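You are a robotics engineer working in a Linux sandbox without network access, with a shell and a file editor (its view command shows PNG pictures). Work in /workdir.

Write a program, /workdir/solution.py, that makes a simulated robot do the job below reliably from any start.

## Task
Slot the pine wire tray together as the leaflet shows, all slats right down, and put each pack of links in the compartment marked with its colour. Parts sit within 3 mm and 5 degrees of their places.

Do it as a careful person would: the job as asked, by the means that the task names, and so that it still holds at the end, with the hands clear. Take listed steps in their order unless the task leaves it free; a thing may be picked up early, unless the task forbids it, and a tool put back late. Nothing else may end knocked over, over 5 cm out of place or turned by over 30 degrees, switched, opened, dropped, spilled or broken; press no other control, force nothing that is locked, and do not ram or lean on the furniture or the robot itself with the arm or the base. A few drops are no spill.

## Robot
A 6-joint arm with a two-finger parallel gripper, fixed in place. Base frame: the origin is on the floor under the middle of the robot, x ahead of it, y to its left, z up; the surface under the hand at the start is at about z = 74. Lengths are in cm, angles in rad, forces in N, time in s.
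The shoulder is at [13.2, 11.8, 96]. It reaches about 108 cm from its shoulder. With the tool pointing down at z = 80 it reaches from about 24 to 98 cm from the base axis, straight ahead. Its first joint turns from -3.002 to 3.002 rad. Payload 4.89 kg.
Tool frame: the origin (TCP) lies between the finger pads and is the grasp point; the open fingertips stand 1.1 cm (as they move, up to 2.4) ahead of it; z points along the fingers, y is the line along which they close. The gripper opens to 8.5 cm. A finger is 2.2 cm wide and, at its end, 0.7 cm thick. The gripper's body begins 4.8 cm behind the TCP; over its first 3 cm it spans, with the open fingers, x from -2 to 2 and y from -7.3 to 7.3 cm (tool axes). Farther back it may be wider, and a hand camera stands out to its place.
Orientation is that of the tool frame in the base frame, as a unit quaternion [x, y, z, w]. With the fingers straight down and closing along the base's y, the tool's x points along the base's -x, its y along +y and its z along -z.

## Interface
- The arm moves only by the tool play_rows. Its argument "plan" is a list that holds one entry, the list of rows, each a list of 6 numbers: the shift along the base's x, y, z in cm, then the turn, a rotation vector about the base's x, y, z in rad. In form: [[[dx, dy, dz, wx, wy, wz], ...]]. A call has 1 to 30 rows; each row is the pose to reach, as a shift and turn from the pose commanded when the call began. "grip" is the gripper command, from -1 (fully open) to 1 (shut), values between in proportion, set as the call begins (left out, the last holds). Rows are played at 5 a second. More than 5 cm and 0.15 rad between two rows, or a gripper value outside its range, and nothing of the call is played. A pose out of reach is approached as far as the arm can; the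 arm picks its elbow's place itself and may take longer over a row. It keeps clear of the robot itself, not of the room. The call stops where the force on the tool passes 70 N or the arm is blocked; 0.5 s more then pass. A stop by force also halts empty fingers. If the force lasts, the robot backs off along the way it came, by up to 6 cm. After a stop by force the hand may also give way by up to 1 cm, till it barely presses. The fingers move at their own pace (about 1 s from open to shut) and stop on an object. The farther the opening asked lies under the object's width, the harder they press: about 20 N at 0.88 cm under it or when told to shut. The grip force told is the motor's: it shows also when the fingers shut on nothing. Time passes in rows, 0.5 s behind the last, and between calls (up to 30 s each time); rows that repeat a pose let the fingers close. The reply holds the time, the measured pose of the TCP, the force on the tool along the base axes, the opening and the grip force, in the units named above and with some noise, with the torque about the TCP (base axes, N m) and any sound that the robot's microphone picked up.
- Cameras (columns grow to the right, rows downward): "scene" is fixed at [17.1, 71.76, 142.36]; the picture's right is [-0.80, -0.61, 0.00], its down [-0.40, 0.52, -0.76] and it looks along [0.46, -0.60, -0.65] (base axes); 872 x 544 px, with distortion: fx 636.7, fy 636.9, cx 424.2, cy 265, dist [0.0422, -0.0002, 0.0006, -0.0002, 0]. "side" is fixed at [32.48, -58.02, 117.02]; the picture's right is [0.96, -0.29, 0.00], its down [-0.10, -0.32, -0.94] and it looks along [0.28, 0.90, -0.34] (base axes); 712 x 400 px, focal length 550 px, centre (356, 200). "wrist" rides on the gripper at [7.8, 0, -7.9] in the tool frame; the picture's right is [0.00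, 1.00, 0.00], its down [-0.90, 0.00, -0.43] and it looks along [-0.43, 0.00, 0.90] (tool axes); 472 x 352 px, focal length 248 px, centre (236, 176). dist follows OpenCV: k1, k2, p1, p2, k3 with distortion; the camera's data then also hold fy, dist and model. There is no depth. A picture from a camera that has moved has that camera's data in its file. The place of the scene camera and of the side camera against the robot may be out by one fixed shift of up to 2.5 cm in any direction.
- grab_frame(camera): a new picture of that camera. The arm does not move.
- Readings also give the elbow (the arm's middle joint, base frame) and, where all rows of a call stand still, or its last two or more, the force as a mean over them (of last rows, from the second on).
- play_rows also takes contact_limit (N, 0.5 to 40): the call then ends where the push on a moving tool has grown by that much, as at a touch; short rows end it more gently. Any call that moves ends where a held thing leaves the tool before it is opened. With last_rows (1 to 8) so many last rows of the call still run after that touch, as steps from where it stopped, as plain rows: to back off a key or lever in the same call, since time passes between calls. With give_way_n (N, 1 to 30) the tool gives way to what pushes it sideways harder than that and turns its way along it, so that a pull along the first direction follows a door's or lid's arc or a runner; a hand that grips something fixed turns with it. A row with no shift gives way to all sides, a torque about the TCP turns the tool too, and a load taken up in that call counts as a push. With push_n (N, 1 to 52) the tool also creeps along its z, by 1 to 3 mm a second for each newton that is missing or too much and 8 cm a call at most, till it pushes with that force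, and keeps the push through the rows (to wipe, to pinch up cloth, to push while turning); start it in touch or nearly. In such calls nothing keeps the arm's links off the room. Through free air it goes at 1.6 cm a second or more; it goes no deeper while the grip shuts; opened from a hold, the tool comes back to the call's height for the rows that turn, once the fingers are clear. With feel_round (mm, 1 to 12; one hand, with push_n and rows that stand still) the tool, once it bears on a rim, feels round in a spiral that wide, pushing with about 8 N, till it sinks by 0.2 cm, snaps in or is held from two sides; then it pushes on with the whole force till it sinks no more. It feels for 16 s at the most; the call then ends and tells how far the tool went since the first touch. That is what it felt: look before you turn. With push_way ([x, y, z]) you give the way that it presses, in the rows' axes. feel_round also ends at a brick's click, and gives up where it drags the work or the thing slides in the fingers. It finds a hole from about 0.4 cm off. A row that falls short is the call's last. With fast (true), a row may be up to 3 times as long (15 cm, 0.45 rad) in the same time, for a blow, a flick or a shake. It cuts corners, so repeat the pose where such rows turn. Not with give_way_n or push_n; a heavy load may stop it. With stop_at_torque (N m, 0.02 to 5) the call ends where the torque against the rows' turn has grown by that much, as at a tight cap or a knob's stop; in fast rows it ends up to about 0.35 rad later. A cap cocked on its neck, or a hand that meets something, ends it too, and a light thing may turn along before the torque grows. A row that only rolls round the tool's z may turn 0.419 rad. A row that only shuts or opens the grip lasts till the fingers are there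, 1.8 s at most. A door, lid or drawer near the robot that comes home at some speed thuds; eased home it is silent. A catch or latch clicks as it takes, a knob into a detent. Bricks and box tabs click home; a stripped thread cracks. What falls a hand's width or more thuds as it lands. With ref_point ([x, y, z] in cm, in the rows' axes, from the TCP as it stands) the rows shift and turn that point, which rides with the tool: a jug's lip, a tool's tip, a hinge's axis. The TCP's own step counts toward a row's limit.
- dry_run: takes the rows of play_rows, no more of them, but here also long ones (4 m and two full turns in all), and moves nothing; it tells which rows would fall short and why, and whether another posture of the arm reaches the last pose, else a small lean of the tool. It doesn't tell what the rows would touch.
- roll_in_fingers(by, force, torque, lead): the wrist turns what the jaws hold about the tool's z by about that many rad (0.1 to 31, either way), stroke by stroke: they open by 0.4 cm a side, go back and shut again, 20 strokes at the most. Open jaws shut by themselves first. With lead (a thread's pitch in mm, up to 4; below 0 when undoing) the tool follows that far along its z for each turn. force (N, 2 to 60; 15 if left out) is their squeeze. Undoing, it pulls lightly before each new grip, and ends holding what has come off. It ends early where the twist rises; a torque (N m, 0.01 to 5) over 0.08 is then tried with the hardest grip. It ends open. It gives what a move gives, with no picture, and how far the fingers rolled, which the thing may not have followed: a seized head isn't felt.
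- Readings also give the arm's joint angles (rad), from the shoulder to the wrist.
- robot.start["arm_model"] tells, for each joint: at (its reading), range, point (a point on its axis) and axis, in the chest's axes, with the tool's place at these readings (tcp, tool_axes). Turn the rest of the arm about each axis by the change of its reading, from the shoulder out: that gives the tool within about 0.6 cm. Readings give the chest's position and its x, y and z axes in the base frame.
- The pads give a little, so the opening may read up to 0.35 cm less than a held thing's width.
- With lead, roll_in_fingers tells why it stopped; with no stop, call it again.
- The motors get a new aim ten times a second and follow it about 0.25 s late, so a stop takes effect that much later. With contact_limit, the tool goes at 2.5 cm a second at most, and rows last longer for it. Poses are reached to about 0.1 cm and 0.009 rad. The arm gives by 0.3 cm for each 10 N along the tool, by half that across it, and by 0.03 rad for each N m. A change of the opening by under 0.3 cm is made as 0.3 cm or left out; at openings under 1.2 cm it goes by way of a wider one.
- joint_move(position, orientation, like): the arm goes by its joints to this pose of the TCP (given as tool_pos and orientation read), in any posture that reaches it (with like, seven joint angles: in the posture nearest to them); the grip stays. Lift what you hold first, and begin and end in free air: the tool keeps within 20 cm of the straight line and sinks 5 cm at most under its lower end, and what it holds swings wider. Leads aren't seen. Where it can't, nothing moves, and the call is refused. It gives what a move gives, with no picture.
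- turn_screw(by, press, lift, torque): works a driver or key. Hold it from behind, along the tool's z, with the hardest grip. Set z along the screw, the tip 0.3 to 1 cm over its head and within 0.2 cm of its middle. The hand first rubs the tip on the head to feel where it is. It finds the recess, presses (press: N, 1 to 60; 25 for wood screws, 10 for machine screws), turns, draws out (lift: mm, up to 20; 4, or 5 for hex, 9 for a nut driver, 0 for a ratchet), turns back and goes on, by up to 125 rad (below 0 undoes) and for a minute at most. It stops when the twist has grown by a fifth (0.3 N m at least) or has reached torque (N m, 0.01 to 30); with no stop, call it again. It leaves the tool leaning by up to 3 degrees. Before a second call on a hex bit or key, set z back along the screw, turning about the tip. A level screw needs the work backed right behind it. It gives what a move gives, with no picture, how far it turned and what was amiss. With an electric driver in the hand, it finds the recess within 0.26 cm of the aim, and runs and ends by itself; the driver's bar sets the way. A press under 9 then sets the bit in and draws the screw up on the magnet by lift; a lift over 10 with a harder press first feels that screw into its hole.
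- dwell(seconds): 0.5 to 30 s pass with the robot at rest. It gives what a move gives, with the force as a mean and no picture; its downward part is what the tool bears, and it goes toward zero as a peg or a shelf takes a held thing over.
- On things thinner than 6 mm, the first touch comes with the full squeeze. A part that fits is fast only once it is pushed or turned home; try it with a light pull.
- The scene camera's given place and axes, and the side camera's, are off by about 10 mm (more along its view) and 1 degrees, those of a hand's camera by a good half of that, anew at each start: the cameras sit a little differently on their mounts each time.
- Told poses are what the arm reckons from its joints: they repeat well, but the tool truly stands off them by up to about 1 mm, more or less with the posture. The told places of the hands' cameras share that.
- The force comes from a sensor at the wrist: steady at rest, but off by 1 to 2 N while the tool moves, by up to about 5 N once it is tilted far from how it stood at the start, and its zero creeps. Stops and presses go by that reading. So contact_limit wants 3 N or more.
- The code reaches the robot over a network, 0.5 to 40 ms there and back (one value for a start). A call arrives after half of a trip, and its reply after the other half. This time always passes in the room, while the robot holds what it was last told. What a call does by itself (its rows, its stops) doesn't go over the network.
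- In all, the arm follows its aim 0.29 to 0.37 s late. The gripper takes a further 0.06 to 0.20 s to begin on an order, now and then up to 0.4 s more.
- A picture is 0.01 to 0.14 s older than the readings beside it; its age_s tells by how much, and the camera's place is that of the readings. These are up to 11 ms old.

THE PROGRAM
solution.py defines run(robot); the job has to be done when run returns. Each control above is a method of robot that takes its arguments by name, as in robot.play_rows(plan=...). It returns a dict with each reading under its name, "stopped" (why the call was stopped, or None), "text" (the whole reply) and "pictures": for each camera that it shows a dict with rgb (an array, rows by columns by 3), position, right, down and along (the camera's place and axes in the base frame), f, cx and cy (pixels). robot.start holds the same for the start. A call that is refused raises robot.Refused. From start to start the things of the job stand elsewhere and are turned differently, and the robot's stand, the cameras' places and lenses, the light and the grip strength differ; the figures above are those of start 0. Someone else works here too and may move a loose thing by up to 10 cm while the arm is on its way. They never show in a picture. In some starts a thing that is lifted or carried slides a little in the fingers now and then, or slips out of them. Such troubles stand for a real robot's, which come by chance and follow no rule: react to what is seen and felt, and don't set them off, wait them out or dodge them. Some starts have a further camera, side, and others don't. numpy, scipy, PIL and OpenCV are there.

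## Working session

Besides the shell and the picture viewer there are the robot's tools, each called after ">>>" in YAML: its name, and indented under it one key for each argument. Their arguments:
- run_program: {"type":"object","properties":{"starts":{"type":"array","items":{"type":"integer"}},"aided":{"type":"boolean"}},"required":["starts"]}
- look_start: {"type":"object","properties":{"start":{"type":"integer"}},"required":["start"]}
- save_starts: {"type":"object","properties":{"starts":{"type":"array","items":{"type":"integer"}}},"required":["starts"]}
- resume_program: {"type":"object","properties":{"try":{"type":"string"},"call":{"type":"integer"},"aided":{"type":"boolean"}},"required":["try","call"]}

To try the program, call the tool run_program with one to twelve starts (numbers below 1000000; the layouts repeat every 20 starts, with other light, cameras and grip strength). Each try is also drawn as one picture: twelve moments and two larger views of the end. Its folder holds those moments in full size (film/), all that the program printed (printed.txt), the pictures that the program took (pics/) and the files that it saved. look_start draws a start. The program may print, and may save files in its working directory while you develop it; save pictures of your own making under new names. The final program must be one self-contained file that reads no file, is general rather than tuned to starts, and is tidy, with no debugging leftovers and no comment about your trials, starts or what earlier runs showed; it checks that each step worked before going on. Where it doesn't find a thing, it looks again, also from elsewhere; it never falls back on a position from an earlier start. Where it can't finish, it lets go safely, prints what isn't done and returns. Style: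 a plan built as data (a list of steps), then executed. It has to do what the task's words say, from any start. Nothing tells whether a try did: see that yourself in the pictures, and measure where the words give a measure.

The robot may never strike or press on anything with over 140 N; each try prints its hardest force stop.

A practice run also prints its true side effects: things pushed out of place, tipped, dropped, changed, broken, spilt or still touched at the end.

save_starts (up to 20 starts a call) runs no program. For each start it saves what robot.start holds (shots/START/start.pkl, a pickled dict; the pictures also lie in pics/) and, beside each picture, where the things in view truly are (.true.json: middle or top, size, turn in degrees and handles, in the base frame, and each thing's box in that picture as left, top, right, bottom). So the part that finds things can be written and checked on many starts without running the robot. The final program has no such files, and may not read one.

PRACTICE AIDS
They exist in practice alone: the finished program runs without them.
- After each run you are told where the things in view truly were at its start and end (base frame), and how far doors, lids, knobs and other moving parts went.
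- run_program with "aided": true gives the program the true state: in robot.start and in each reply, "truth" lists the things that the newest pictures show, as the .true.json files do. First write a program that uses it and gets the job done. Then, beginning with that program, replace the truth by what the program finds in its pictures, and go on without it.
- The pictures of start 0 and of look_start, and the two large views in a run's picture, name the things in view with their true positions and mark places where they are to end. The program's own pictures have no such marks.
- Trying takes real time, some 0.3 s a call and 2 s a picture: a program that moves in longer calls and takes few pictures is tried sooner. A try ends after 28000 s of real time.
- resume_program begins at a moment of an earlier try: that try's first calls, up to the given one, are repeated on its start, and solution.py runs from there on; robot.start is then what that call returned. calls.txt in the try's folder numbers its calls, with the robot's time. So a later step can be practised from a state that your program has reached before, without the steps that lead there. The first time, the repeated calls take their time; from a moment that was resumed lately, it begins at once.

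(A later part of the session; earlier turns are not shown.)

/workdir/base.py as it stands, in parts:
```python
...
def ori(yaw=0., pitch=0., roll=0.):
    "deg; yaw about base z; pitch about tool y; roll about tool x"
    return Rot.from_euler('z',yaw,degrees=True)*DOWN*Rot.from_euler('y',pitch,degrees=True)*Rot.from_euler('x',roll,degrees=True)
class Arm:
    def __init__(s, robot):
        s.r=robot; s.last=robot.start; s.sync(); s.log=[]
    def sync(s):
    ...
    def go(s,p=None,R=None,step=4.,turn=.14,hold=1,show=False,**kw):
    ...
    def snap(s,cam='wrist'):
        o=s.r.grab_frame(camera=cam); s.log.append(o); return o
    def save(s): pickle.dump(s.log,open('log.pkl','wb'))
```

View /workdir/v/a.png

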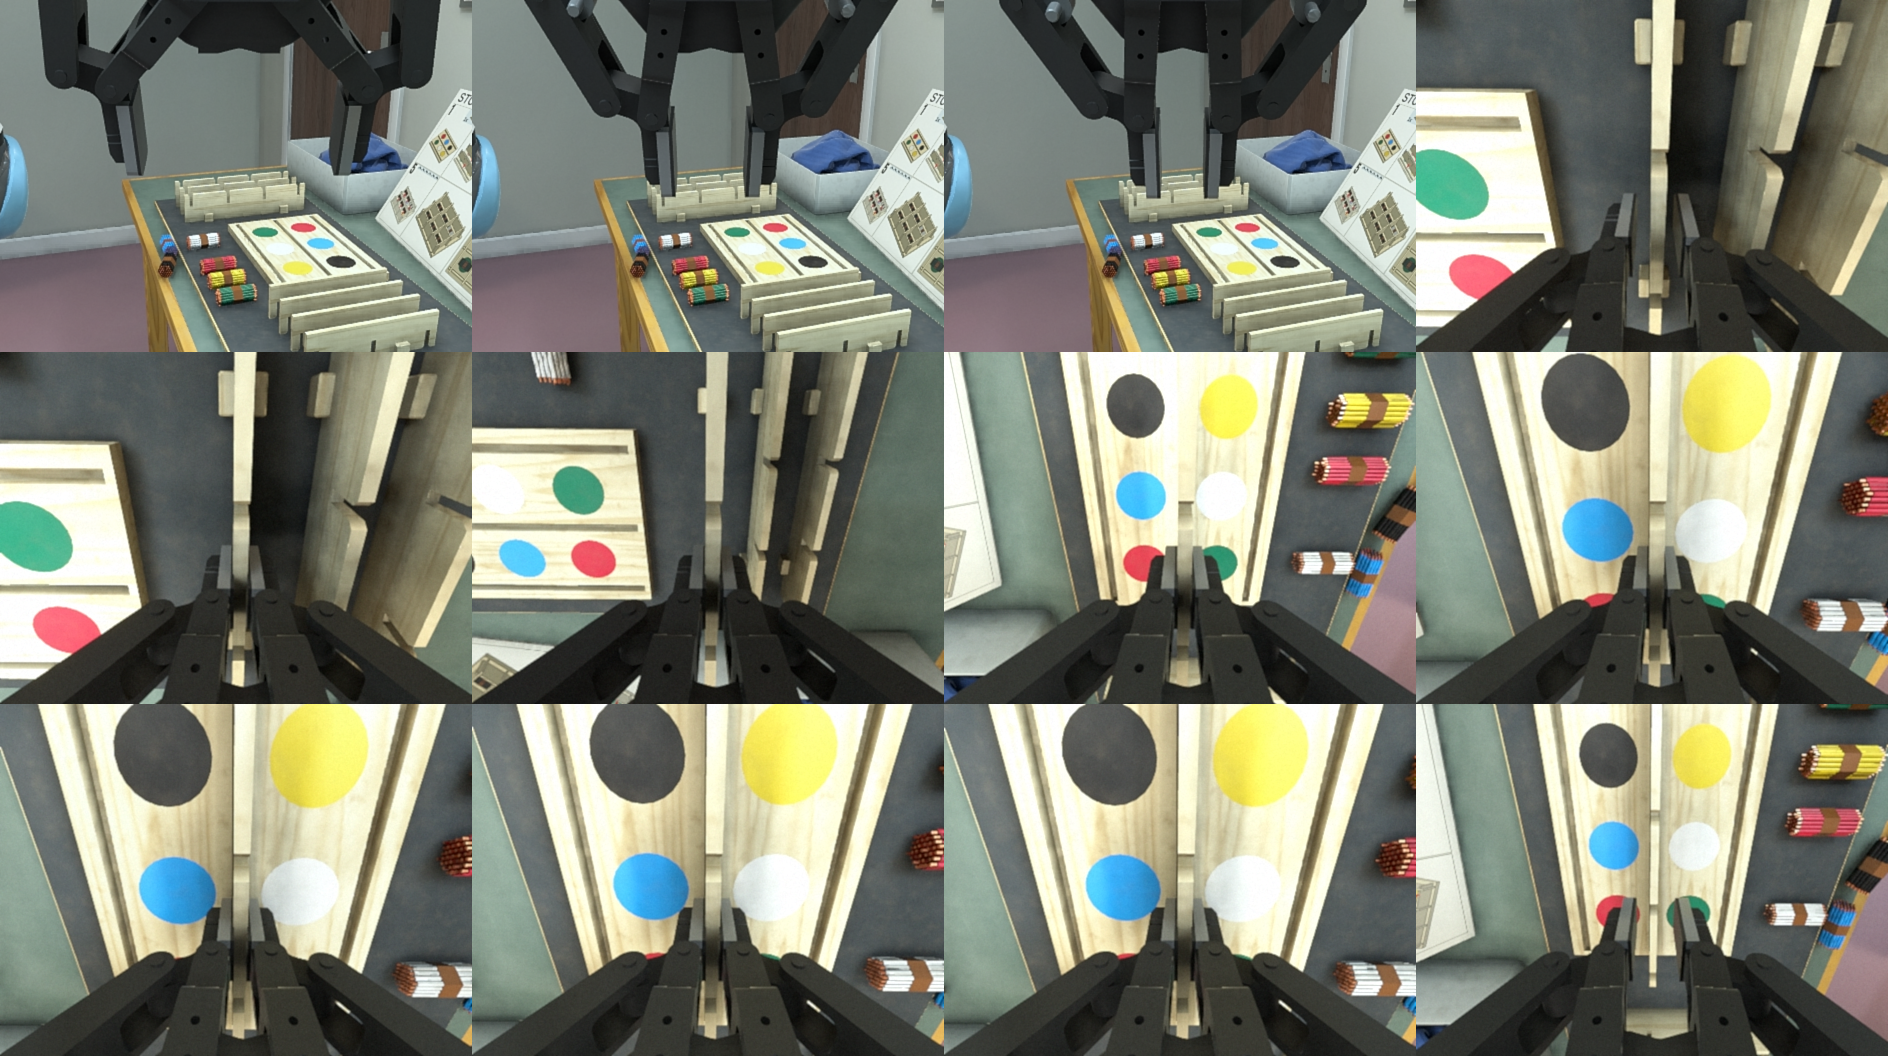

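```bash
cd /workdir; cat base.py > solution.py; cat >> solution.py <<'E'
def G(w): return 1-2*w/8.5
def find(a,name,near=None,snap=True):
    o=a.snap() if snap else a.last
    c=[t for t in o['truth'] if name in t['name']]
    if not c and snap: c=[t for t in a.snap('scene')['truth'] if name in t['name']]
    if not c: return None
    near=a.p if near is None else near
    return min(c,key=lambda t:np.linalg.norm(np.array(t['centre'])-near))
def rel(a,name,tag,snap=False):
    t=find(a,name,snap=snap); l=a.last
    if t is None: print(tag,'unseen'); return
    print(f"{name} {tag} t={l['t']}",a.R.inv().apply(np.array(t['centre'])-l['tool_pos']).round(1),t['centre'],t['yaw'],t['tilt'],t['foot_top_z'],'F',l['contact_force'],l['moment'],'w',l['grip_width'],l['gripper_force'],[k for k in l['text'].split('\n') if 'sound' in k or 'hear' in k])
def run(robot):
    a=Arm(robot)
    T=robot.start['truth']
    L=sorted([t['centre'] for t in T if 'long' in t['name']],key=lambda c:c[1])
    B=np.array([L[0][0],L[0][1]-20,75.])
    def floor():
        a.go(B+[0,0,22],ori(0)); t=find(a,'floor'); print('floor',t['centre'],t['yaw']); return np.array(t['centre'])+[0,0,.7]
    for name,k,src,dst,yaw,off,h in [('long',i,20+4.5*i,[7.6-7.6*i,0,-.8],90,0,4.8) for i in range(3)]+[('short',i,-18-4*i,[0,y,0],0,-1.9,4.3) for i,y in enumerate((11.4,-11.4,3.8,-3.8))]:
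        F=floor()
        p=B+[off,src,h]
        a.go(p+[0,0,9],ori(0),grip=G(2.0),hold=2)
        a.go(p,step=2,hold=2)
        a.go(grip=1,hold=5); rel(a,name,'grip',True)
        a.go(p+[0,0,9],step=1.5,hold=1); rel(a,name,'lift')
        q=F+dst+[off,0,h]
        a.go([q[0],q[1],p[2]+9],ori(yaw),step=2.5,turn=.12); rel(a,name,'over',True)
        if a.last['grip_width']<.3:
            a.snap('scene'); rel(a,name,'LOST',True); continue
        a.go(q+[0,0,1.2 if name=='long' else 5.4],step=1.5,hold=2); rel(a,name,'hover')
        a.go(q+[0,0,-.3],step=.3,hold=2,contact_limit=15); rel(a,name,'in')
        a.go(grip=G(1.6),hold=4)
        a.go(q+[0,0,9]); rel(a,name,'out')
    for col,dx,dy in [('black',1,-1),('white',-1,0),('green',-1,1),('yellow',-1,-1),('red',1,1),('blue',1,0)]:
        F=floor()
        a.go(B+[-12,0,18]); t=find(a,col); c=np.array(t['centre']); yaw=(t['yaw']+90)%180-90
        print(t)
        p=c+[0,0,2.3-.55]
        if c[2]<75.3 and B[0]-16.5-c[0]<2.4: print('skip'); continue
        a.go(p+[0,0,10],ori(yaw),grip=G(3.5),hold=2)
        a.go(p,step=1.5,hold=2,contact_limit=6); rel(a,col,'down',True)
        a.go(grip=1,hold=5); rel(a,col,'grip')
        a.go([p[0],p[1],87],step=1.5); rel(a,col,'lift')
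        q=F+[3.8*dx,7.6*dy,1.125+2.3-.55]
        a.go([q[0],q[1],87],ori(90 if yaw>=0 else -90),step=2.5,turn=.12); rel(a,col,'over',True)
        a.go(q,step=.5,hold=2,contact_limit=5); rel(a,col,'in',True)
        a.go(grip=G(3.2),hold=4); rel(a,col,'open')
        a.go(q+[0,0,9],step=1.5); rel(a,col,'out')
    floor()
    a.save()
E
```

```text
(no output)
```

>>> run_program:
  starts: [0,1,3,4]
  aided: true

```text
start 0: the program ran to its end; ended at 320 s after 172 calls; force stops 0; side effects: none; picture: runs/005_start0/film.png
truly, at the start (base frame, cm): long notched slat middle [64.5, 41.0, 77.9], turned 0.0 degrees; long notched slat middle [64.5, 45.5, 77.9], turned 0.0 degrees; long notched slat middle [64.5, 50.0, 77.9], turned 0.0 degrees; short notched slat middle [64.5, 3.0, 77.5], turned -90.0 degrees; short notched slat middle [64.5, -1.0, 77.5], turned -90.0 degrees; short notched slat middle [64.5, -5.0, 77.5], turned -90.0 degrees; short notched slat middle [64.5, -9.0, 77.5], turned -90.0 degrees; red link pack middle [52.5, 18.5, 76.1], turned 0.0 degrees; blue link pack middle [46.6, 30.6, 75.1], turned 89.0 degrees; black link pack middle [45.1, 23.2, 75.1], turned 71.0 degrees; green link pack middle [52.5, 8.5, 76.1], turned 0.0 degrees; white link pack middle [52.5, 28.5, 76.1], turned 0.0 degrees; yellow link pack middle [52.5, 13.5, 76.1], turned 0.0 degrees; white face plate middle [74.0, -49.5, 75.7], turned -90.0 degrees
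truly, at the end (base frame, cm): long notched slat middle [75.6, 21.0, 78.5], turned 90.0 degrees; long notched slat middle [68.0, 21.0, 78.5], turned 90.0 degrees; long notched slat middle [60.4, 21.0, 78.5], turned 90.0 degrees; short notched slat middle [68.0, 32.4, 78.9], turned -90.0 degrees; short notched slat middle [68.0, 9.6, 78.9], turned -90.0 degrees; short notched slat middle [68.0, 24.8, 78.9], turned -90.0 degrees; short notched slat middle [68.0, 17.2, 78.9], turned -90.0 degrees; red link pack middle [71.8, 28.6, 77.5], turned 89.0 degrees; blue link pack middle [46.6, 30.6, 75.1], turned 89.0 degrees; black link pack middle [71.8, 13.5, 77.5], turned 89.0 degrees; green link pack middle [64.2, 28.6, 77.5], turned 90.0 degrees; white link pack middle [64.1, 21.0, 77.5], turned 90.0 degrees; yellow link pack middle [64.1, 13.4, 77.5], turned 89.0 degrees; grooved pine floor middle [68.0, 21.0, 75.7], turned -90.0 degrees; tray kit board middle [64.5, 21.0, 75.3], turned -90.0 degrees; wire tray leaflet middle [96.1, 10.8, 87.3], turned -99.0 degrees
aw': 0.0, 'tilt': 0, 'foot_top_z': [75.0, 77.2]}
yellow down t=267.8 [-0.  -0.   1.7] [52.5, 13.5, 76.1] 0.0 0 [75.0, 77.2] F [-0.1, 0.1, 0.4] [-0.03, -0.02, 0.01] w 3.56 0.0 []
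yellow grip t=270.1 [-0.  -0.   1.7] [52.5, 13.5, 76.1] 0.0 0 [75.0, 77.2] F [0.1, 0.0, 0.3] [-0.04, -0.01, 0.02] w 2.55 19.8 []
yellow lift t=272.4 [-0.   0.   1.7] [52.5, 13.5, 85.3] 0.0 0 [84.1, 86.4] F [-0.5, 0.7, -0.7] [-0.12, -0.07, -0.01] w 2.55 20.3 []
yellow over t=276.1 [-0.   0.1  1.8] [64.1, 13.4, 85.2] 90.0 0 [84.1, 86.3] F [-0.4, 0.2, -0.6] [-0.05, -0.05, 0.01] w 2.55 19.6 []
STOP stopped in row 18: the force on the tool changed by as much as was asked; the commanded pose now lies on the row's line, as far along as the tool got
yellow in t=280.3 [ 0.  -0.   1.7] [64.2, 13.4, 77.9] 90.0 0 [76.8, 79.0] F [0.1, 0.5, 1.2] [-0.07, 0.03, -0.01] w 2.55 19.9 []
yellow open t=282.6 [-0.   0.1  2.2] [64.1, 13.4, 77.5] 89.0 0 [76.4, 78.6] F [0.4, 0.0, 2.4] [-0.06, 0.03, 0.0] w 3.19 0.1 []
yellow out t=284.7 [ 0.   0.1 10.8] [64.1, 13.4, 77.5] 89.0 0 [76.4, 78.6] F [0.1, 0.0, -0.4] [-0.02, -0.01, -0.02] w 3.23 0.1 []
floor [68.0, 21.0, 75.7] -90.0
{'name': 'red link pack', 'centre': [52.5, 18.5, 76.1], 'size': [5.8, 2.6, 2.2], 'yaw': 0.0, 'tilt': 0, 'foot_top_z': [75.0, 77.2]}
red down t=296.4 [0.  0.  1.8] [52.5, 18.5, 76.1] 0.0 0 [75.0, 77.2] F [-0.1, 0.0, 0.7] [0.0, 0.0, 0.0] w 3.56 0.1 []
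red grip t=298.7 [0.  0.  1.8] [52.5, 18.5, 76.1] 0.0 0 [75.0, 77.2] F [-0.1, -0.2, 0.9] [-0.01, -0.04, 0.0] w 2.55 19.4 []
red lift t=301.0 [0.  0.  1.8] [52.5, 18.5, 85.2] 0.0 0 [84.1, 86.3] F [-0.1, 0.3, -0.9] [-0.05, -0.01, -0.01] w 2.55 19.7 []
red over t=304.7 [0.  0.  1.8] [71.8, 28.6, 85.2] 90.0 0 [84.1, 86.3] F [-0.3, -0.1, -0.7] [-0.01, -0.05, 0.01] w 2.55 19.3 []
STOP stopped in row 18: the force on the tool changed by as much as was asked; the commanded pose now lies on the row's line, as far along as the tool got
red in t=308.8 [-0.   0.   1.8] [71.8, 28.6, 77.8] 90.0 0 [76.7, 79.0] F [-0.1, 0.0, 1.5] [-0.04, 0.03, 0.0] w 2.55 19.5 []
red open t=310.7 [0.  0.1 2.2] [71.8, 28.6, 77.5] 89.0 0 [76.4, 78.6] F [-0.2, 0.0, 3.0] [-0.04, -0.05, 0.01] w 3.23 0.0 []
red out t=312.8 [ 0.1  0.  10.8] [71.8, 28.6, 77.5] 89.0 0 [76.4, 78.6] F [0.0, 0.0, -0.2] [-0.02, -0.01, -0.01] w 3.23 0.0 []
floor [68.0, 21.0, 75.7] -90.0
{'name': 'blue link pack', 'centre': [46.6, 30.6, 75.1], 'size': [5.8, 2.6, 2.2], 'yaw': 89.0, 'tilt': 0, 'foot_top_z': [74.0, 76.2]}
skip
floor [68.0, 21.0, 75.7] -90.0

start 1: the program ran to its end; ended at 314 s after 172 calls; force stops 0; side effects: none; picture: runs/005_start1/film.png
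truly, at the start (base frame, cm): long notched slat middle [69.5, 41.0, 77.9], turned 0.0 degrees; long notched slat middle [69.5, 45.5, 77.9], turned 0.0 degrees; long notched slat middle [69.5, 50.0, 77.9], turned 0.0 degrees; short notched slat middle [69.5, 3.0, 77.5], turned -90.0 degrees; short notched slat middle [69.5, -1.0, 77.5], turned -90.0 degrees; short notched slat middle [69.5, -5.0, 77.5], turned -90.0 degrees; short notched slat middle [69.5, -9.0, 77.5], turned -90.0 degrees; red link pack middle [57.5, 18.5, 76.1], turned 0.0 degrees; blue link pack middle [53.1, 34.8, 76.1], turned 55.0 degrees; black link pack middle [51.3, 22.0, 75.1], turned 83.0 degrees; green link pack middle [57.5, 8.5, 76.1], turned 0.0 degrees; white link pack middle [57.5, 28.5, 76.1], turned 0.0 degrees; yellow link pack middle [57.5, 13.5, 76.1], turned 0.0 degrees; grooved pine floor middle [73.0, 21.0, 75.7], turned -90.0 degrees; tray kit board middle [69.5, 21.0, 75.3], turned -90.0 degrees
truly, at the end (base frame, cm): long notched slat middle [80.6, 21.0, 78.5], turned 90.0 degrees; long notched slat middle [73.0, 21.0, 78.5], turned 90.0 degrees; long notched slat middle [65.4, 21.0, 78.5], turned 90.0 degrees; short notched slat middle [73.0, 32.4, 78.9], turned -90.0 degrees; short notched slat middle [73.0, 9.6, 78.9], turned -90.0 degrees; short notched slat middle [73.0, 24.8, 78.9], turned -90.0 degrees; short notched slat middle [73.0, 17.2, 78.9], turned -90.0 degrees; red link pack middle [76.7, 28.6, 77.5], turned 89.0 degrees; blue link pack middle [76.8, 21.0, 77.5], turned 90.0 degrees; black link pack middle [51.3, 22.0, 75.1], turned 83.0 degrees; green link pack middle [60.3, 3.9, 76.1], turned -5.0 degrees; white link pack middle [69.2, 21.0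, 77.5], turned 90.0 degrees; yellow link pack middle [69.2, 13.4, 77.5], turned 90.0 degrees; grooved pine floor middle [73.0, 21.0, 75.7], turned -90.0 degrees; tray kit board middle [69.5, 21.0, 75.3], turned -90.0 degrees; wire tray leaflet middle [104.7, 11.0, 87.3], turned -75.0 degrees
.   2.1] [69.2, 13.4, 77.5] 90.0 0 [76.4, 78.6] F [0.9, 0.1, 2.0] [-0.03, 0.14, 0.03] w 3.2 0.1 []
yellow out t=254.3 [-0.  -0.1 10.8] [69.2, 13.4, 77.5] 90.0 0 [76.4, 78.6] F [0.5, 0.6, -1.4] [-0.08, 0.07, 0.02] w 3.24 0.0 []
floor [73.0, 21.0, 75.7] -90.0
{'name': 'red link pack', 'centre': [57.5, 18.5, 76.1], 'size': [5.8, 2.6, 2.2], 'yaw': 0.0, 'tilt': 0, 'foot_top_z': [75.0, 77.2]}
red down t=265.8 [-0.   0.   1.8] [57.5, 18.5, 76.1] 0.0 0 [75.0, 77.2] F [0.5, 0.3, 0.5] [-0.04, 0.08, 0.03] w 3.51 0.2 []
red grip t=268.3 [-0.  -0.   1.8] [57.5, 18.5, 76.1] 0.0 0 [75.0, 77.2] F [0.5, 0.4, 0.7] [-0.04, 0.09, 0.03] w 2.57 28.2 []
red lift t=270.6 [ 0.  -0.   1.8] [57.4, 18.5, 85.3] 0.0 0 [84.2, 86.4] F [0.5, 0.1, -0.9] [0.0, 0.06, 0.03] w 2.57 28.2 []
red over t=274.2 [-0.  -0.   1.7] [76.8, 28.6, 85.3] 90.0 0 [84.1, 86.4] F [-0.2, -0.5, -1.3] [0.08, -0.03, 0.04] w 2.57 27.9 []
STOP stopped in row 18: the force on the tool changed by as much as was asked; the commanded pose now lies on the row's line, as far along as the tool got
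red in t=278.4 [-0.   0.   1.7] [76.8, 28.6, 77.8] 90.0 0 [76.7, 78.9] F [0.6, 0.3, 0.4] [-0.03, 0.13, 0.03] w 2.57 27.9 []
red open t=280.3 [-0.   0.1  2.1] [76.7, 28.6, 77.5] 89.0 0 [76.4, 78.6] F [0.8, 0.6, 2.3] [-0.05, 0.05, 0.03] w 3.2 0.1 []
red out t=282.3 [-0.1  0.2 10.7] [76.7, 28.6, 77.5] 89.0 0 [76.4, 78.6] F [0.1, 0.2, -0.6] [-0.02, 0.02, 0.0] w 3.24 0.1 []
floor [73.0, 21.0, 75.7] -90.0
{'name': 'blue link pack', 'centre': [53.1, 34.8, 76.1], 'size': [5.8, 2.6, 2.2], 'yaw': 55.0, 'tilt': 0, 'foot_top_z': [75.0, 77.2]}
blue down t=294.8 [ 0.  -0.   1.7] [53.1, 34.8, 76.1] 55.0 0 [75.0, 77.2] F [-0.2, 0.4, 0.0] [-0.05, -0.03, 0.04] w 3.51 0.2 []
blue grip t=297.1 [ 0.  -0.   1.7] [53.1, 34.8, 76.1] 55.0 0 [75.0, 77.3] F [-0.2, 0.3, 0.1] [-0.05, -0.03, 0.03] w 2.57 27.9 []
blue lift t=299.4 [0.  0.  1.6] [53.0, 34.8, 85.3] 55.0 0 [84.1, 86.4] F [0.4, 0.2, -0.9] [0.0, 0.06, 0.03] w 2.57 27.5 []
blue over t=302.4 [-0.1 -0.   1.7] [76.8, 21.0, 85.3] 90.0 1 [84.1, 86.4] F [-0.3, 0.5, -0.9] [-0.06, -0.04, 0.02] w 2.57 27.4 []
blue in t=306.7 [-0.   0.   1.7] [76.8, 21.0, 77.8] 90.0 1 [76.6, 78.9] F [0.3, 0.0, 2.1] [-0.01, 0.04, 0.05] w 2.57 27.6 []
blue open t=308.6 [0.  0.1 2. ] [76.8, 21.0, 77.5] 90.0 0 [76.4, 78.6] F [0.2, -1.2, 5.8] [0.05, 0.0, 0.04] w 3.16 0.0 []
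blue out t=310.6 [ 0.   0.  10.8] [76.8, 21.0, 77.5] 90.0 0 [76.4, 78.6] F [-0.4, 0.2, -0.6] [-0.04, -0.04, 0.01] w 3.24 0.1 []
floor [73.0, 21.0, 75.7] -90.0

start 3: the program ran to its end; ended at 333 s after 183 calls; force stops 0; side effects: none; picture: runs/005_start3/film.png
truly, at the start (base frame, cm): long notched slat middle [69.5, 41.0, 77.9], turned 0.0 degrees; long notched slat middle [69.5, 45.5, 77.9], turned 0.0 degrees; long notched slat middle [69.5, 50.0, 77.9], turned 0.0 degrees; short notched slat middle [69.5, 3.0, 77.5], turned -90.0 degrees; short notched slat middle [69.5, -1.0, 77.5], turned -90.0 degrees; short notched slat middle [69.5, -5.0, 77.5], turned -90.0 degrees; short notched slat middle [69.5, -9.0, 77.5], turned -90.0 degrees; red link pack middle [57.5, 18.5, 76.1], turned 0.0 degrees; blue link pack middle [51.4, 33.9, 75.7], turned 154.0 degrees; black link pack middle [57.5, 23.5, 76.1], turned 0.0 degrees; green link pack middle [57.5, 8.5, 76.1], turned 0.0 degrees; white link pack middle [57.5, 28.5, 76.1], turned 0.0 degrees; yellow link pack middle [57.5, 13.5, 76.1], turned 0.0 degrees; tray kit board middle [69.5, 21.0, 75.3], turned -90.0 degrees; grooved pine floor middle [73.0, 21.0, 75.7], turned -90.0 degrees
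truly, at the end (base frame, cm): long notched slat middle [80.6, 21.1, 78.5], turned 90.0 degrees; long notched slat middle [73.1, 21.1, 78.5], turned 90.0 degrees; long notched slat middle [65.4, 21.1, 78.5], turned 90.0 degrees; short notched slat middle [73.0, 32.5, 78.9], turned -90.0 degrees; short notched slat middle [73.0, 9.7, 78.9], turned -90.0 degrees; short notched slat middle [73.0, 24.9, 78.9], turned -90.0 degrees; short notched slat middle [73.0, 17.3, 78.9], turned -90.0 degrees; red link pack middle [76.8, 28.6, 77.5], turned 89.0 degrees; blue link pack middle [76.9, 20.9, 77.5], turned 90.0 degrees; black link pack middle [77.0, 13.4, 77.5], turned 90.0 degrees; green link pack middle [69.3, 28.6, 77.5], turned 89.0 degrees; white link pack middle [57.4, 25.5, 76.1], turned 10.0 degrees; yellow link pack middle [69.4, 13.4, 77.5], turned 90.0 degrees; grooved pine floor middle [73.0, 21.0, 75.7], turned -90.0 degrees; tray kit board middle [69.5, 21.0, 75.3], turned -90.0 degrees; wire tray leaflet middle [100.2, 9.2, 87.3], turned -93.0 degrees
.5, 0.1] [-0.2, -0.08, 0.0] w 3.23 0.0 []
floor [73.0, 21.0, 75.7] -90.0
{'name': 'red link pack', 'centre': [57.5, 18.5, 76.1], 'size': [5.8, 2.6, 2.2], 'yaw': 0.0, 'tilt': 0, 'foot_top_z': [75.0, 77.2]}
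red down t=286.2 [-0.   0.   1.7] [57.5, 18.5, 76.1] 0.0 0 [75.0, 77.2] F [-0.5, 0.7, 0.1] [-0.08, -0.05, 0.02] w 3.52 0.2 []
red grip t=288.4 [-0.   0.1  1.8] [57.5, 18.6, 76.1] 0.0 0 [75.0, 77.2] F [-0.3, 1.1, 0.6] [-0.14, -0.04, 0.03] w 2.55 25.7 []
red lift t=290.6 [0.  0.1 1.8] [57.4, 18.6, 85.2] 0.0 0 [84.1, 86.4] F [-1.2, 1.0, -0.5] [-0.12, -0.16, -0.02] w 2.55 25.7 []
red over t=294.3 [-0.  -0.1  1.8] [76.8, 28.6, 85.2] 90.0 0 [84.1, 86.4] F [-0.6, 0.6, -1.0] [-0.07, -0.06, 0.0] w 2.55 26.2 []
STOP stopped in row 17: the force on the tool changed by as much as was asked; the commanded pose now lies on the row's line, as far along as the tool got
red in t=298.3 [-0.  -0.   1.7] [76.8, 28.6, 77.9] 90.0 0 [76.7, 79.0] F [-0.6, 0.5, 1.2] [-0.07, -0.04, 0.01] w 2.55 25.7 []
red open t=300.2 [-0.  -0.   2.2] [76.8, 28.6, 77.5] 89.0 0 [76.4, 78.6] F [-0.5, 0.2, 1.9] [-0.01, -0.11, -0.01] w 3.23 0.1 []
red out t=302.2 [ 0.  -0.1 10.8] [76.8, 28.6, 77.5] 89.0 0 [76.4, 78.6] F [-1.0, 0.9, -0.8] [-0.12, -0.13, -0.01] w 3.23 0.0 []
floor [73.0, 21.0, 75.7] -90.0
{'name': 'blue link pack', 'centre': [51.3, 33.9, 75.7], 'size': [5.8, 2.6, 2.2], 'yaw': 154.0, 'tilt': 15, 'foot_top_z': [73.8, 77.6]}
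blue down t=314.0 [-0.  -0.   1.7] [51.3, 33.9, 75.7] 154.0 15 [73.8, 77.6] F [-1.1, 0.8, 0.0] [-0.12, -0.16, 0.01] w 3.52 0.1 []
blue grip t=316.2 [-0.1  0.1  1.7] [51.4, 34.0, 75.7] 154.0 15 [73.8, 77.6] F [-1.7, 0.5, 0.5] [-0.08, -0.19, 0.0] w 2.55 25.5 []
blue lift t=318.5 [-0.1  0.1  1.7] [51.4, 33.9, 85.3] 154.0 15 [83.5, 87.2] F [-0.9, 0.7, -0.4] [-0.08, -0.12, -0.02] w 2.55 25.5 []
blue over t=321.7 [-0.   0.1  1.7] [76.9, 20.9, 85.3] 90.0 15 [83.4, 87.2] F [-1.2, 0.5, -0.7] [-0.06, -0.16, 0.0] w 2.55 25.9 []
STOP stopped in row 17: the force on the tool changed by as much as was asked; the commanded pose now lies on the row's line, as far along as the tool got
blue in t=325.7 [0.  0.  1.7] [76.9, 21.0, 78.1] 90.0 15 [76.2, 80.0] F [-0.4, -0.1, 0.4] [0.03, -0.05, 0.0] w 2.55 26.1 []
blue open t=327.7 [-0.1  0.   2.3] [76.9, 20.9, 77.5] 90.0 0 [76.4, 78.6] F [-0.4, 0.2, 0.5] [0.0, -0.03, 0.01] w 3.23 0.1 []
blue out t=329.8 [-0.1  0.1 10.8] [76.9, 20.9, 77.5] 90.0 0 [76.4, 78.6] F [0.6, 0.6, -0.1] [-0.07, 0.07, 0.0] w 3.23 0.0 []
floor [73.0, 21.0, 75.7] -90.0

start 4: the program ran to its end; ended at 345 s after 183 calls; force stops 0; side effects: none; picture: runs/005_start4/film.png
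truly, at the start (base frame, cm): long notched slat middle [69.5, 41.0, 77.9], turned 0.0 degrees; long notched slat middle [69.5, 45.5, 77.9], turned 0.0 degrees; long notched slat middle [69.5, 50.0, 77.9], turned 0.0 degrees; short notched slat middle [69.5, 3.0, 77.5], turned -90.0 degrees; short notched slat middle [69.5, -1.0, 77.5], turned -90.0 degrees; short notched slat middle [69.5, -5.0, 77.5], turned -90.0 degrees; short notched slat middle [69.5, -9.0, 77.5], turned -90.0 degrees; red link pack middle [57.5, 18.5, 76.1], turned 0.0 degrees; blue link pack middle [57.5, 33.5, 76.1], turned 0.0 degrees; black link pack middle [50.5, 26.4, 75.1], turned -86.0 degrees; green link pack middle [57.5, 8.5, 76.1], turned 0.0 degrees; white link pack middle [57.5, 28.5, 76.1], turned 0.0 degrees; yellow link pack middle [57.5, 13.5, 76.1], turned 0.0 degrees
truly, at the end (base frame, cm): long notched slat middle [80.6, 20.9, 78.5], turned 90.0 degrees; long notched slat middle [73.1, 21.0, 78.5], turned 90.0 degrees; long notched slat middle [65.5, 21.0, 78.5], turned 90.0 degrees; short notched slat middle [73.0, 32.4, 78.9], turned -90.0 degrees; short notched slat middle [73.0, 9.6, 78.9], turned -90.0 degrees; short notched slat middle [73.0, 24.8, 78.9], turned -90.0 degrees; short notched slat middle [73.0, 17.2, 78.9], turned -90.0 degrees; red link pack middle [76.8, 28.4, 77.5], turned 89.0 degrees; blue link pack middle [76.8, 20.9, 77.5], turned 89.0 degrees; black link pack middle [77.0, 13.4, 77.5], turned -90.0 degrees; green link pack middle [69.3, 28.6, 77.5], turned 91.0 degrees; white link pack middle [69.2, 20.9, 77.5], turned 90.0 degrees; yellow link pack middle [69.3, 13.3, 77.5], turned 90.0 degrees; grooved pine floor middle [73.0,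 21.0, 75.7], turned -90.0 degrees; tray kit board middle [69.5, 21.0, 75.3], turned -90.0 degrees; wire tray leaflet middle [102.8, 12.3, 87.3], turned -92.0 degrees
 [76.4, 78.6] F [-0.2, 0.6, -0.3] [-0.07, -0.03, 0.0] w 3.19 0.1 []
floor [73.0, 21.0, 75.7] -90.0
{'name': 'red link pack', 'centre': [57.5, 18.5, 76.1], 'size': [5.8, 2.6, 2.2], 'yaw': 0.0, 'tilt': 0, 'foot_top_z': [75.0, 77.2]}
red down t=296.7 [0.  0.  1.8] [57.5, 18.5, 76.1] 0.0 0 [75.0, 77.2] F [-0.2, -0.1, 0.3] [0.01, -0.03, 0.02] w 3.52 0.1 []
red grip t=299.0 [ 0.  -0.1  1.8] [57.5, 18.4, 76.1] 0.0 0 [75.0, 77.2] F [-0.7, 0.1, 0.5] [0.0, -0.09, 0.02] w 2.55 42.0 []
red lift t=301.3 [ 0.1 -0.1  1.8] [57.4, 18.4, 85.2] 0.0 0 [84.1, 86.4] F [-0.2, 0.6, -0.7] [-0.09, -0.02, 0.0] w 2.55 41.9 []
red over t=305.0 [ 0.2 -0.1  1.8] [76.9, 28.4, 85.2] 90.0 0 [84.1, 86.3] F [-0.4, 0.2, -0.4] [-0.05, -0.06, -0.01] w 2.55 42.0 []
STOP stopped in row 18: the force on the tool changed by as much as was asked; the commanded pose now lies on the row's line, as far along as the tool got
red in t=309.2 [ 0.2 -0.1  1.7] [76.9, 28.4, 77.8] 90.0 1 [76.6, 78.9] F [0.3, 0.3, 1.4] [-0.05, 0.09, 0.01] w 2.55 42.1 []
red open t=311.1 [0.2 0.  2.1] [76.8, 28.4, 77.5] 89.0 0 [76.4, 78.6] F [0.0, 0.1, 3.2] [-0.03, 0.0, 0.0] w 3.23 0.9 []
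red out t=313.2 [ 0.2 -0.  10.8] [76.8, 28.4, 77.5] 89.0 0 [76.4, 78.6] F [-0.5, 0.8, -0.3] [-0.09, -0.08, 0.0] w 3.19 0.1 []
floor [73.0, 21.0, 75.7] -90.0
{'name': 'blue link pack', 'centre': [57.5, 33.5, 76.1], 'size': [5.8, 2.6, 2.2], 'yaw': 0.0, 'tilt': 0, 'foot_top_z': [75.0, 77.2]}
blue down t=325.2 [-0.  -0.   1.8] [57.5, 33.5, 76.1] 0.0 0 [75.0, 77.2] F [-0.1, 0.2, 0.3] [-0.02, 0.01, 0.03] w 3.52 0.0 []
blue grip t=327.6 [-0.  -0.   1.8] [57.5, 33.5, 76.1] 0.0 0 [75.0, 77.2] F [-0.4, 0.2, 0.8] [-0.04, -0.01, 0.02] w 2.55 41.9 []
blue lift t=329.9 [-0.1  0.   1.8] [57.5, 33.5, 85.2] 0.0 0 [84.1, 86.4] F [0.4, 0.5, -0.7] [-0.07, 0.06, -0.01] w 2.55 41.6 []
blue over t=333.6 [ 0.1 -0.   1.7] [76.8, 20.9, 85.3] 90.0 0 [84.2, 86.4] F [-0.8, 0.6, -0.6] [-0.07, -0.11, 0.01] w 2.55 42.2 []
STOP stopped in row 18: the force on the tool changed by as much as was asked; the commanded pose now lies on the row's line, as far along as the tool got
blue in t=337.7 [ 0.1 -0.   1.7] [76.8, 20.9, 77.8] 90.0 0 [76.6, 78.9] F [-0.4, 0.3, 0.8] [-0.04, -0.02, 0.02] w 2.55 41.7 []
blue open t=339.6 [0.1 0.  2.1] [76.8, 20.9, 77.5] 89.0 0 [76.4, 78.6] F [-0.9, 0.3, 2.4] [-0.05, -0.11, 0.01] w 3.23 0.5 []
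blue out t=341.7 [ 0.1 -0.  10.8] [76.8, 20.9, 77.5] 89.0 0 [76.4, 78.6] F [-0.1, 0.6, -0.1] [-0.09, 0.0, 0.0] w 3.19 0.1 []
floor [73.0, 21.0, 75.7] -90.0
```

```bash
cd /workdir; grep -h "^green\|'green" runs/005_start1/printed.txt | cut -c1-170; echo; grep -h -B1 "^white" runs/005_start3/printed.txt| cut -c1-170; for s in 0 1 3 4; do echo $s; grep -h "^\(long\|short\) \(over\)" runs/005_start$s/printed.txt | cut -c1-80; done;  grep -h "^\(long\|short\) \(in\)" runs/005_start3/printed.txt | cut -c1-150
```

```text
{'name': 'green link pack', 'centre': [57.5, 8.5, 76.1], 'size': [5.8, 2.6, 2.2], 'yaw': 0.0, 'tilt': 0, 'foot_top_z': [75.0, 77.2]}
green down t=209.4 [-2.9 -4.6  1.8] [60.3, 3.9, 76.1] -5.0 0 [75.0, 77.2] F [0.4, -0.5, -0.2] [0.08, 0.06, 0.03] w 3.51 0.1 []
green grip t=211.9 [-2.9 -4.6  1.8] [60.3, 3.9, 76.1] -5.0 0 [75.0, 77.2] F [0.2, -0.5, 0.2] [0.1, 0.05, 0.03] w 0.0 20.7 []
green lift t=214.1 [-2.9 -4.6 10.9] [60.3, 3.9, 76.1] -5.0 0 [75.0, 77.2] F [0.3, 0.1, -1.4] [0.0, 0.06, 0.03] w 0.0 20.5 []
green over t=217.8 [24.7  8.9 10.9] [60.3, 3.9, 76.1] -5.0 0 [75.0, 77.2] F [0.0, 0.4, -1.4] [-0.05, 0.0, 0.03] w 0.0 21.0 []
green in t=222.1 [24.7  8.9  3.2] [60.3, 3.9, 76.1] -5.0 0 [75.0, 77.2] F [-0.7, 0.1, 0.5] [-0.01, -0.1, 0.02] w 0.0 20.7 []
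green open t=224.3 [24.7  8.9  3.5] [60.3, 3.9, 76.1] -5.0 0 [75.0, 77.2] F [0.3, -0.5, 4.4] [0.06, 0.06, 0.03] w 3.08 0.0 []
green out t=226.4 [24.7  8.8 12.2] [60.3, 3.9, 76.1] -5.0 0 [75.0, 77.2] F [0.3, 0.1, -1.1] [0.02, 0.04, 0.01] w 3.2 0.0 []

STOP stopped in row 7: the force on the tool changed by as much as was asked; the commanded pose now lies on the row's line, as far along as the tool got
white down t=202.8 [ 0.1 -3.   3.4] [57.4, 25.5, 76.1] 10.0 0 [75.0, 77.2] F [-1.0, 1.2, 0.7] [-0.16, -0.09, 0.0] w 3.52 0.0 []
white grip t=205.2 [ 0.1 -3.   3.4] [57.4, 25.5, 76.1] 10.0 0 [75.0, 77.2] F [-0.5, 1.5, 0.4] [-0.21, -0.07, 0.0] w 0.0 18.7 []
white lift t=207.0 [ 0.  -3.  10.9] [57.4, 25.5, 76.1] 10.0 0 [75.0, 77.2] F [-0.2, 0.0, -0.6] [0.01, -0.01, 0.0] w 0.0 18.1 []
white over t=210.7 [-4.5 11.7 10.9] [57.4, 25.5, 76.1] 10.0 0 [75.0, 77.2] F [-1.0, 0.8, -0.4] [-0.11, -0.13, 0.0] w 0.0 18.8 []
white in t=214.9 [-4.5 11.8  3.2] [57.4, 25.5, 76.1] 10.0 0 [75.0, 77.2] F [-0.3, 0.8, 0.4] [-0.1, -0.04, 0.0] w 0.0 18.6 []
white open t=217.2 [-4.5 11.8  3.5] [57.4, 25.5, 76.1] 10.0 0 [75.0, 77.2] F [-1.0, -0.1, 6.7] [-0.02, -0.1, 0.01] w 3.04 0.0 []
white out t=219.2 [-4.5 11.7 12.2] [57.4, 25.5, 76.1] 10.0 0 [75.0, 77.2] F [-0.5, 1.0, -1.0] [-0.14, -0.05, -0.01] w 3.19 0.1 []
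0
long over t=15.5 [-0.   0.   1.8] [75.6, 21.0, 86.9] 90.0 0 [83.9, 89.8] F [-0.2
long over t=39.6 [-0.   0.   1.9] [68.0, 21.0, 86.9] 90.0 0 [84.0, 89.9] F [0.1,
long over t=64.1 [-0.  -0.   1.8] [60.4, 21.0, 86.9] 90.0 0 [83.9, 89.8] F [0.2,
short over t=88.0 [-1.9  0.   1.8] [68.0, 32.4, 86.5] -90.0 0 [84.0, 89.0] F [0.
short over t=111.2 [-1.9  0.   1.8] [67.9, 9.6, 86.5] -90.0 0 [84.0, 89.0] F [-0
short over t=136.1 [-1.9  0.   1.8] [68.0, 24.8, 86.5] -90.0 0 [84.0, 89.0] F [0
short over t=160.4 [-1.9  0.   1.8] [68.0, 17.2, 86.5] -90.0 0 [84.0, 89.0] F [-
1
long over t=14.6 [-0.   0.1  1.8] [80.6, 21.0, 87.0] 90.0 0 [84.0, 89.9] F [-0.6
long over t=38.7 [-0.  -0.   1.9] [73.0, 21.0, 86.9] 90.0 0 [84.0, 89.8] F [0.2,
long over t=62.7 [-0.  -0.1  1.9] [65.4, 21.0, 86.9] 90.0 0 [83.9, 89.8] F [0.1,
short over t=85.8 [-1.8 -0.   1.8] [72.9, 32.4, 86.5] -90.0 0 [84.0, 89.0] F [0.
short over t=108.2 [-1.9  0.   1.8] [73.0, 9.6, 86.5] -90.0 0 [84.0, 89.0] F [0.
short over t=132.9 [-1.9  0.   1.8] [73.0, 24.8, 86.5] -90.0 0 [84.0, 89.0] F [0
short over t=156.9 [-1.9 -0.   1.8] [73.0, 17.2, 86.5] -90.0 0 [84.0, 89.0] F [0
3
long over t=14.7 [-0.  -0.   1.9] [80.7, 21.0, 86.9] 90.0 0 [84.0, 89.9] F [-0.2
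long over t=38.3 [-0.1 -0.   1.9] [73.1, 21.1, 86.9] 90.0 0 [84.0, 89.8] F [-0.7
long over t=62.1 [-0.1  0.   1.8] [65.4, 21.0, 87.0] 90.0 0 [84.1, 89.9] F [-0.4
short over t=85.2 [-1.9  0.   1.8] [73.0, 32.5, 86.5] -90.0 0 [84.0, 89.0] F [0.
short over t=107.8 [-1.9  0.1  1.8] [73.0, 9.7, 86.5] -90.0 0 [84.0, 89.0] F [0.
short over t=131.8 [-1.9  0.   1.8] [73.0, 24.9, 86.5] -90.0 0 [84.0, 89.0] F [-
short over t=156.1 [-1.9  0.   1.8] [73.0, 17.3, 86.5] -90.0 0 [84.0, 89.0] F [-
4
long over t=15.7 [ 0.1 -0.   1.9] [80.7, 20.9, 86.9] 90.0 0 [84.0, 89.8] F [-0.4
long over t=40.4 [ 0.1 -0.   1.9] [73.0, 20.9, 86.9] 90.0 0 [84.0, 89.9] F [0.3,
long over t=64.7 [ 0.1 -0.1  1.9] [65.4, 20.9, 86.9] 90.0 0 [83.9, 89.8] F [-0.3
short over t=88.4 [-1.9 -0.   1.8] [73.0, 32.4, 86.5] -90.0 0 [84.0, 89.0] F [-0
short over t=111.7 [-1.9 -0.   1.8] [72.9, 9.6, 86.5] -90.0 0 [84.0, 89.0] F [-0
short over t=136.6 [-1.9 -0.1  1.8] [73.0, 24.7, 86.5] -90.0 0 [84.0, 89.0] F [0
short over t=161.1 [-1.9 -0.   1.8] [73.0, 17.2, 86.5] -90.0 0 [84.0, 89.0] F [0
long in t=18.8 [-0.  -0.   1.8] [80.6, 21.0, 78.5] 90.0 0 [75.6, 81.4] F [-1.4, 0.7, 5.2] [-0.21, 0.11, 0.02] w 0.59 24.8 []
long in t=42.4 [-0.  -0.   1.9] [73.0, 21.0, 78.5] 90.0 0 [75.6, 81.4] F [-2.1, -0.5, 6.4] [-0.02, 0.02, 0.05] w 0.59 24.9 []
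long in t=66.2 [-0.  -0.   1.8] [65.4, 21.0, 78.5] 90.0 0 [75.6, 81.4] F [-2.2, -0.2, 5.8] [-0.12, -0.04, 0.01] w 0.59 25.2 []
short in t=91.6 [-1.9  0.1  1.8] [73.0, 32.5, 78.9] -90.0 0 [76.4, 81.4] F [-2.3, -0.2, 6.9] [-0.09, 0.14, 0.01] w 0.59 25.3 []
short in t=114.3 [-1.9  0.1  1.8] [73.0, 9.7, 78.9] -90.0 0 [76.4, 81.4] F [-0.7, -0.3, 7.0] [0.05, 0.26, -0.01] w 0.59 24.4 []
short in t=138.3 [-1.9  0.1  1.8] [73.0, 24.9, 78.9] -90.0 0 [76.4, 81.4] F [-2.2, 0.1, 6.3] [-0.09, 0.04, 0.0] w 0.59 25.1 []
short in t=162.5 [-1.9  0.1  1.8] [73.0, 17.3, 78.9] -90.0 0 [76.4, 81.4] F [-1.8, 1.0, 5.5] [-0.15, -0.13, -0.01] w 0.59 24.4 []
```

View /workdir/runs/005_start4/film.png

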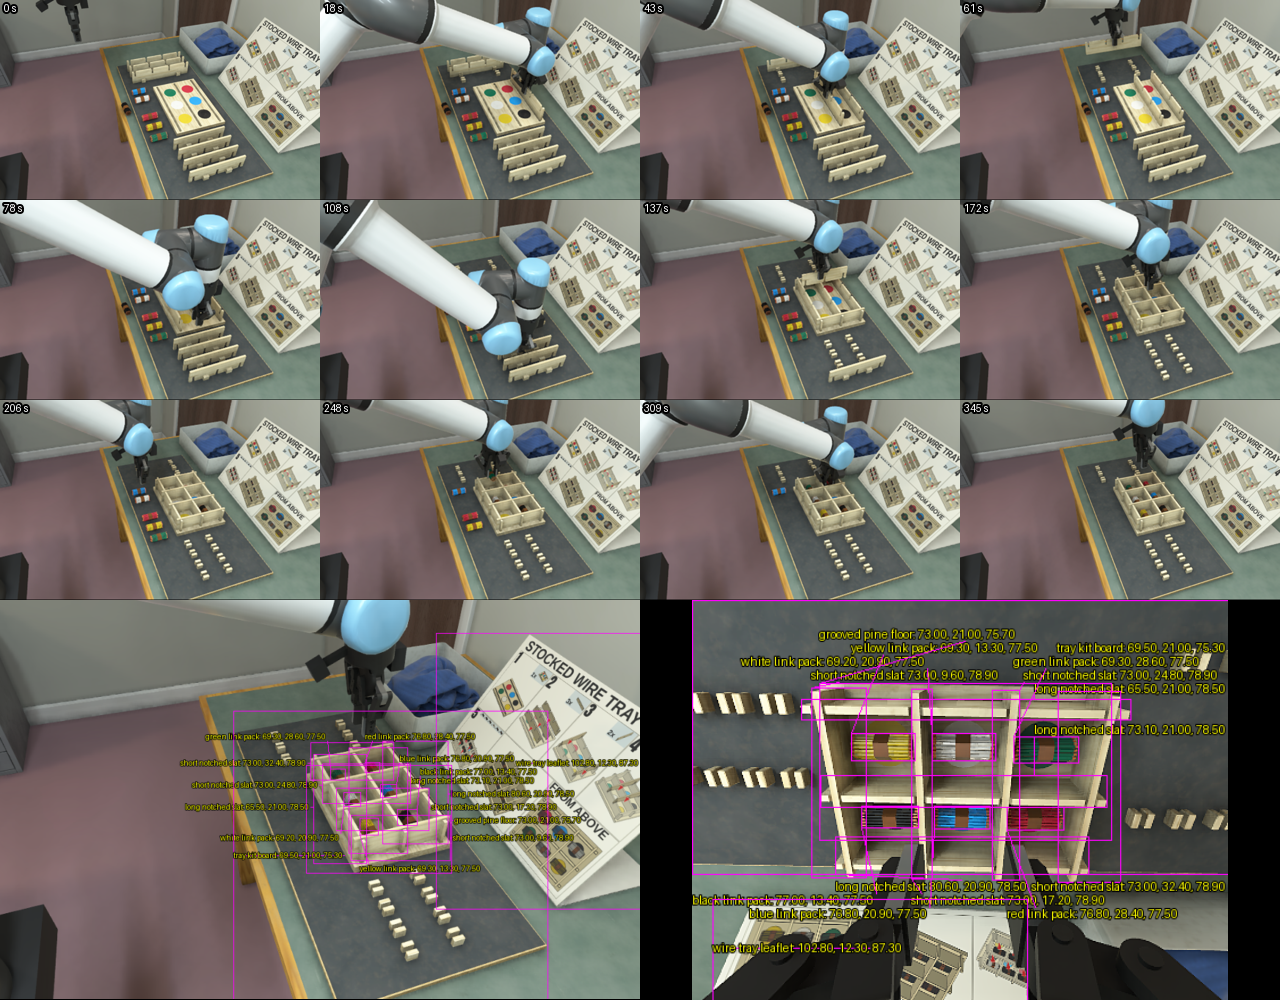

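```bash
cd /workdir; sed -i 's/o=s.r.grab_frame(camera=cam); s.log.append(o); return o/o=s.r.grab_frame(camera=cam); o["tool"]=s.last; o["tag"]=s.tag; s.log.append(o); return o/; s/s.sync(); s.log=\[\]/s.sync(); s.log=[]; s.tag=""/' base.py
cat base.py > solution.py; cat >> solution.py <<'E'
import builtins
def print(*a):
    with open('out.txt','a') as f: builtins.print(*a,file=f)
def G(w): return 1-2*w/8.5
def find(a,name,near=None,snap=True):
    o=a.snap() if snap else a.last
    c=[t for t in o['truth'] if name in t['name']]
    if not c and snap: c=[t for t in a.snap('scene')['truth'] if name in t['name']]
    if not c: return None
    near=a.p if near is None else near
    return min(c,key=lambda t:np.linalg.norm(np.array(t['centre'])-near))
def rel(a,name,tag,snap=False):
    a.tag=name+' '+tag
    t=find(a,name,snap=snap); l=a.last
    if t is None: print(name,tag,'unseen'); return
    print(f"{name} {tag} t={l['t']}",a.R.inv().apply(np.array(t['centre'])-l['tool_pos']).round(1),t['centre'],t['yaw'],t['tilt'],t['foot_top_z'],'F',l['contact_force'],l['moment'],'w',l['grip_width'],l['gripper_force'],[k for k in l['text'].split('\n') if 'sound' in k or 'hear' in k])
def run(robot):
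    a=Arm(robot)
    try: job(a,robot)
    finally: a.save()
def job(a,robot):
    T=robot.start['truth']
    L=sorted([t['centre'] for t in T if 'long' in t['name']],key=lambda c:c[1])
    B=np.array([L[0][0],L[0][1]-20,75.])
    def floor():
        a.tag='floor'
        a.go(B+[-6,0,25],ori(0),grip=-1); t=find(a,'floor'); print('floor',t['centre'],t['yaw']); return np.array(t['centre'])+[0,0,.7]
    F=floor(); a.tag='cal'
    for p,R in [(F+[-4,0,12],ori(0)),(F+[-3,-2,12],ori(80,0)),(F+[0,0,16],ori(45,-20)),(F+[0,0,16],ori(-45,15)),(F+[-3,2,12],ori(-80,0))]:
        a.go(p,R,hold=2); a.snap()
    a.tag='rack'
    for y in (-24,24): a.go(B+[-3,y,25],ori(0)); a.snap()
    for name,k,src,dst,yaw,off,h in [('long',i,20+4.5*i,[7.6-7.6*i,0,-.8],90,0,4.8) for i in range(3)]+[('short',i,-18-4*i,[0,y,0],0,-1.9,4.3) for i,y in enumerate((11.4,-11.4,3.8,-3.8))]:
        p=B+[off,src,h]
        a.go(p+[-off,0,12],ori(0),grip=-1,hold=2); rel(a,name,'above',True)
        a.go(p+[0,0,5],ori(0),grip=G(2.0),hold=3)
        a.go(p,step=2,hold=2,contact_limit=6)
        a.go(grip=1,hold=5); rel(a,name,'grip',True)
        a.go(p+[0,0,9],step=1.5,hold=1); rel(a,name,'lift')
        q=F+dst+[off,0,h]
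        a.go([q[0],q[1],p[2]+9],ori(yaw),step=2.5,turn=.12); rel(a,name,'over',True)
        if a.last['grip_width']<.3:
            a.snap('scene'); rel(a,name,'LOST',True); continue
        a.go(q+[0,0,1.2 if name=='long' else 5.4],step=1.5,hold=2,contact_limit=10); a.snap('scene'); rel(a,name,'hover',True)
        a.go(q+[0,0,-.3],step=.3,hold=2,contact_limit=15); rel(a,name,'in')
        a.go(grip=G(1.6),hold=4)
        a.go(q+[0,0,9]); rel(a,name,'out')
    for col,dx,dy in [('black',1,-1),('white',-1,0),('green',-1,1),('yellow',-1,-1),('red',1,1),('blue',1,0)]:
        F=floor()
        t=find(a,col,snap=False) or find(a,col)
        for k in range(3):
            c=np.array(t['centre']); yaw=(t['yaw']+90)%180-90
            p=c+[0,0,2.3-.55]
            a.go(p+[0,0,9]+ori(yaw).apply([-5,5,0]),ori(yaw),grip=-1,hold=2); rel(a,col,'look1',True)
            a.go(p+[0,0,6],ori(yaw),grip=-1,hold=2); rel(a,col,'look2',True)
            t=find(a,col,snap=False) or find(a,col)
            if np.linalg.norm(c-t['centre'])<.3: break
            print('MOVED',c,t)
        if c[2]<75.3 and B[0]-16.5-c[0]<2.4: print('skip'); continue
        a.go(grip=G(3.5),hold=4)
        a.go(p,step=1.5,hold=2,contact_limit=6); rel(a,col,'down',True)
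        a.go(grip=1,hold=5); rel(a,col,'grip',True)
        a.go([p[0],p[1],87],step=1.5); rel(a,col,'lift')
        q=F+[3.8*dx,7.6*dy,3.35]
        a.go([q[0],q[1],87],ori(90 if yaw>=0 else -90),step=2.5,turn=.12); rel(a,col,'over',True)
        if a.last['grip_width']<.3:
            a.snap('scene'); rel(a,col,'LOST',True); continue
        a.go(q,step=.5,hold=2,contact_limit=5); rel(a,col,'in')
        a.go(grip=G(3.2),hold=4); rel(a,col,'open')
        a.go(q+[0,0,9],step=1.5); rel(a,col,'out',True)
    floor()
E
cp solution.py aided2.py
```

```text
(no output)
```

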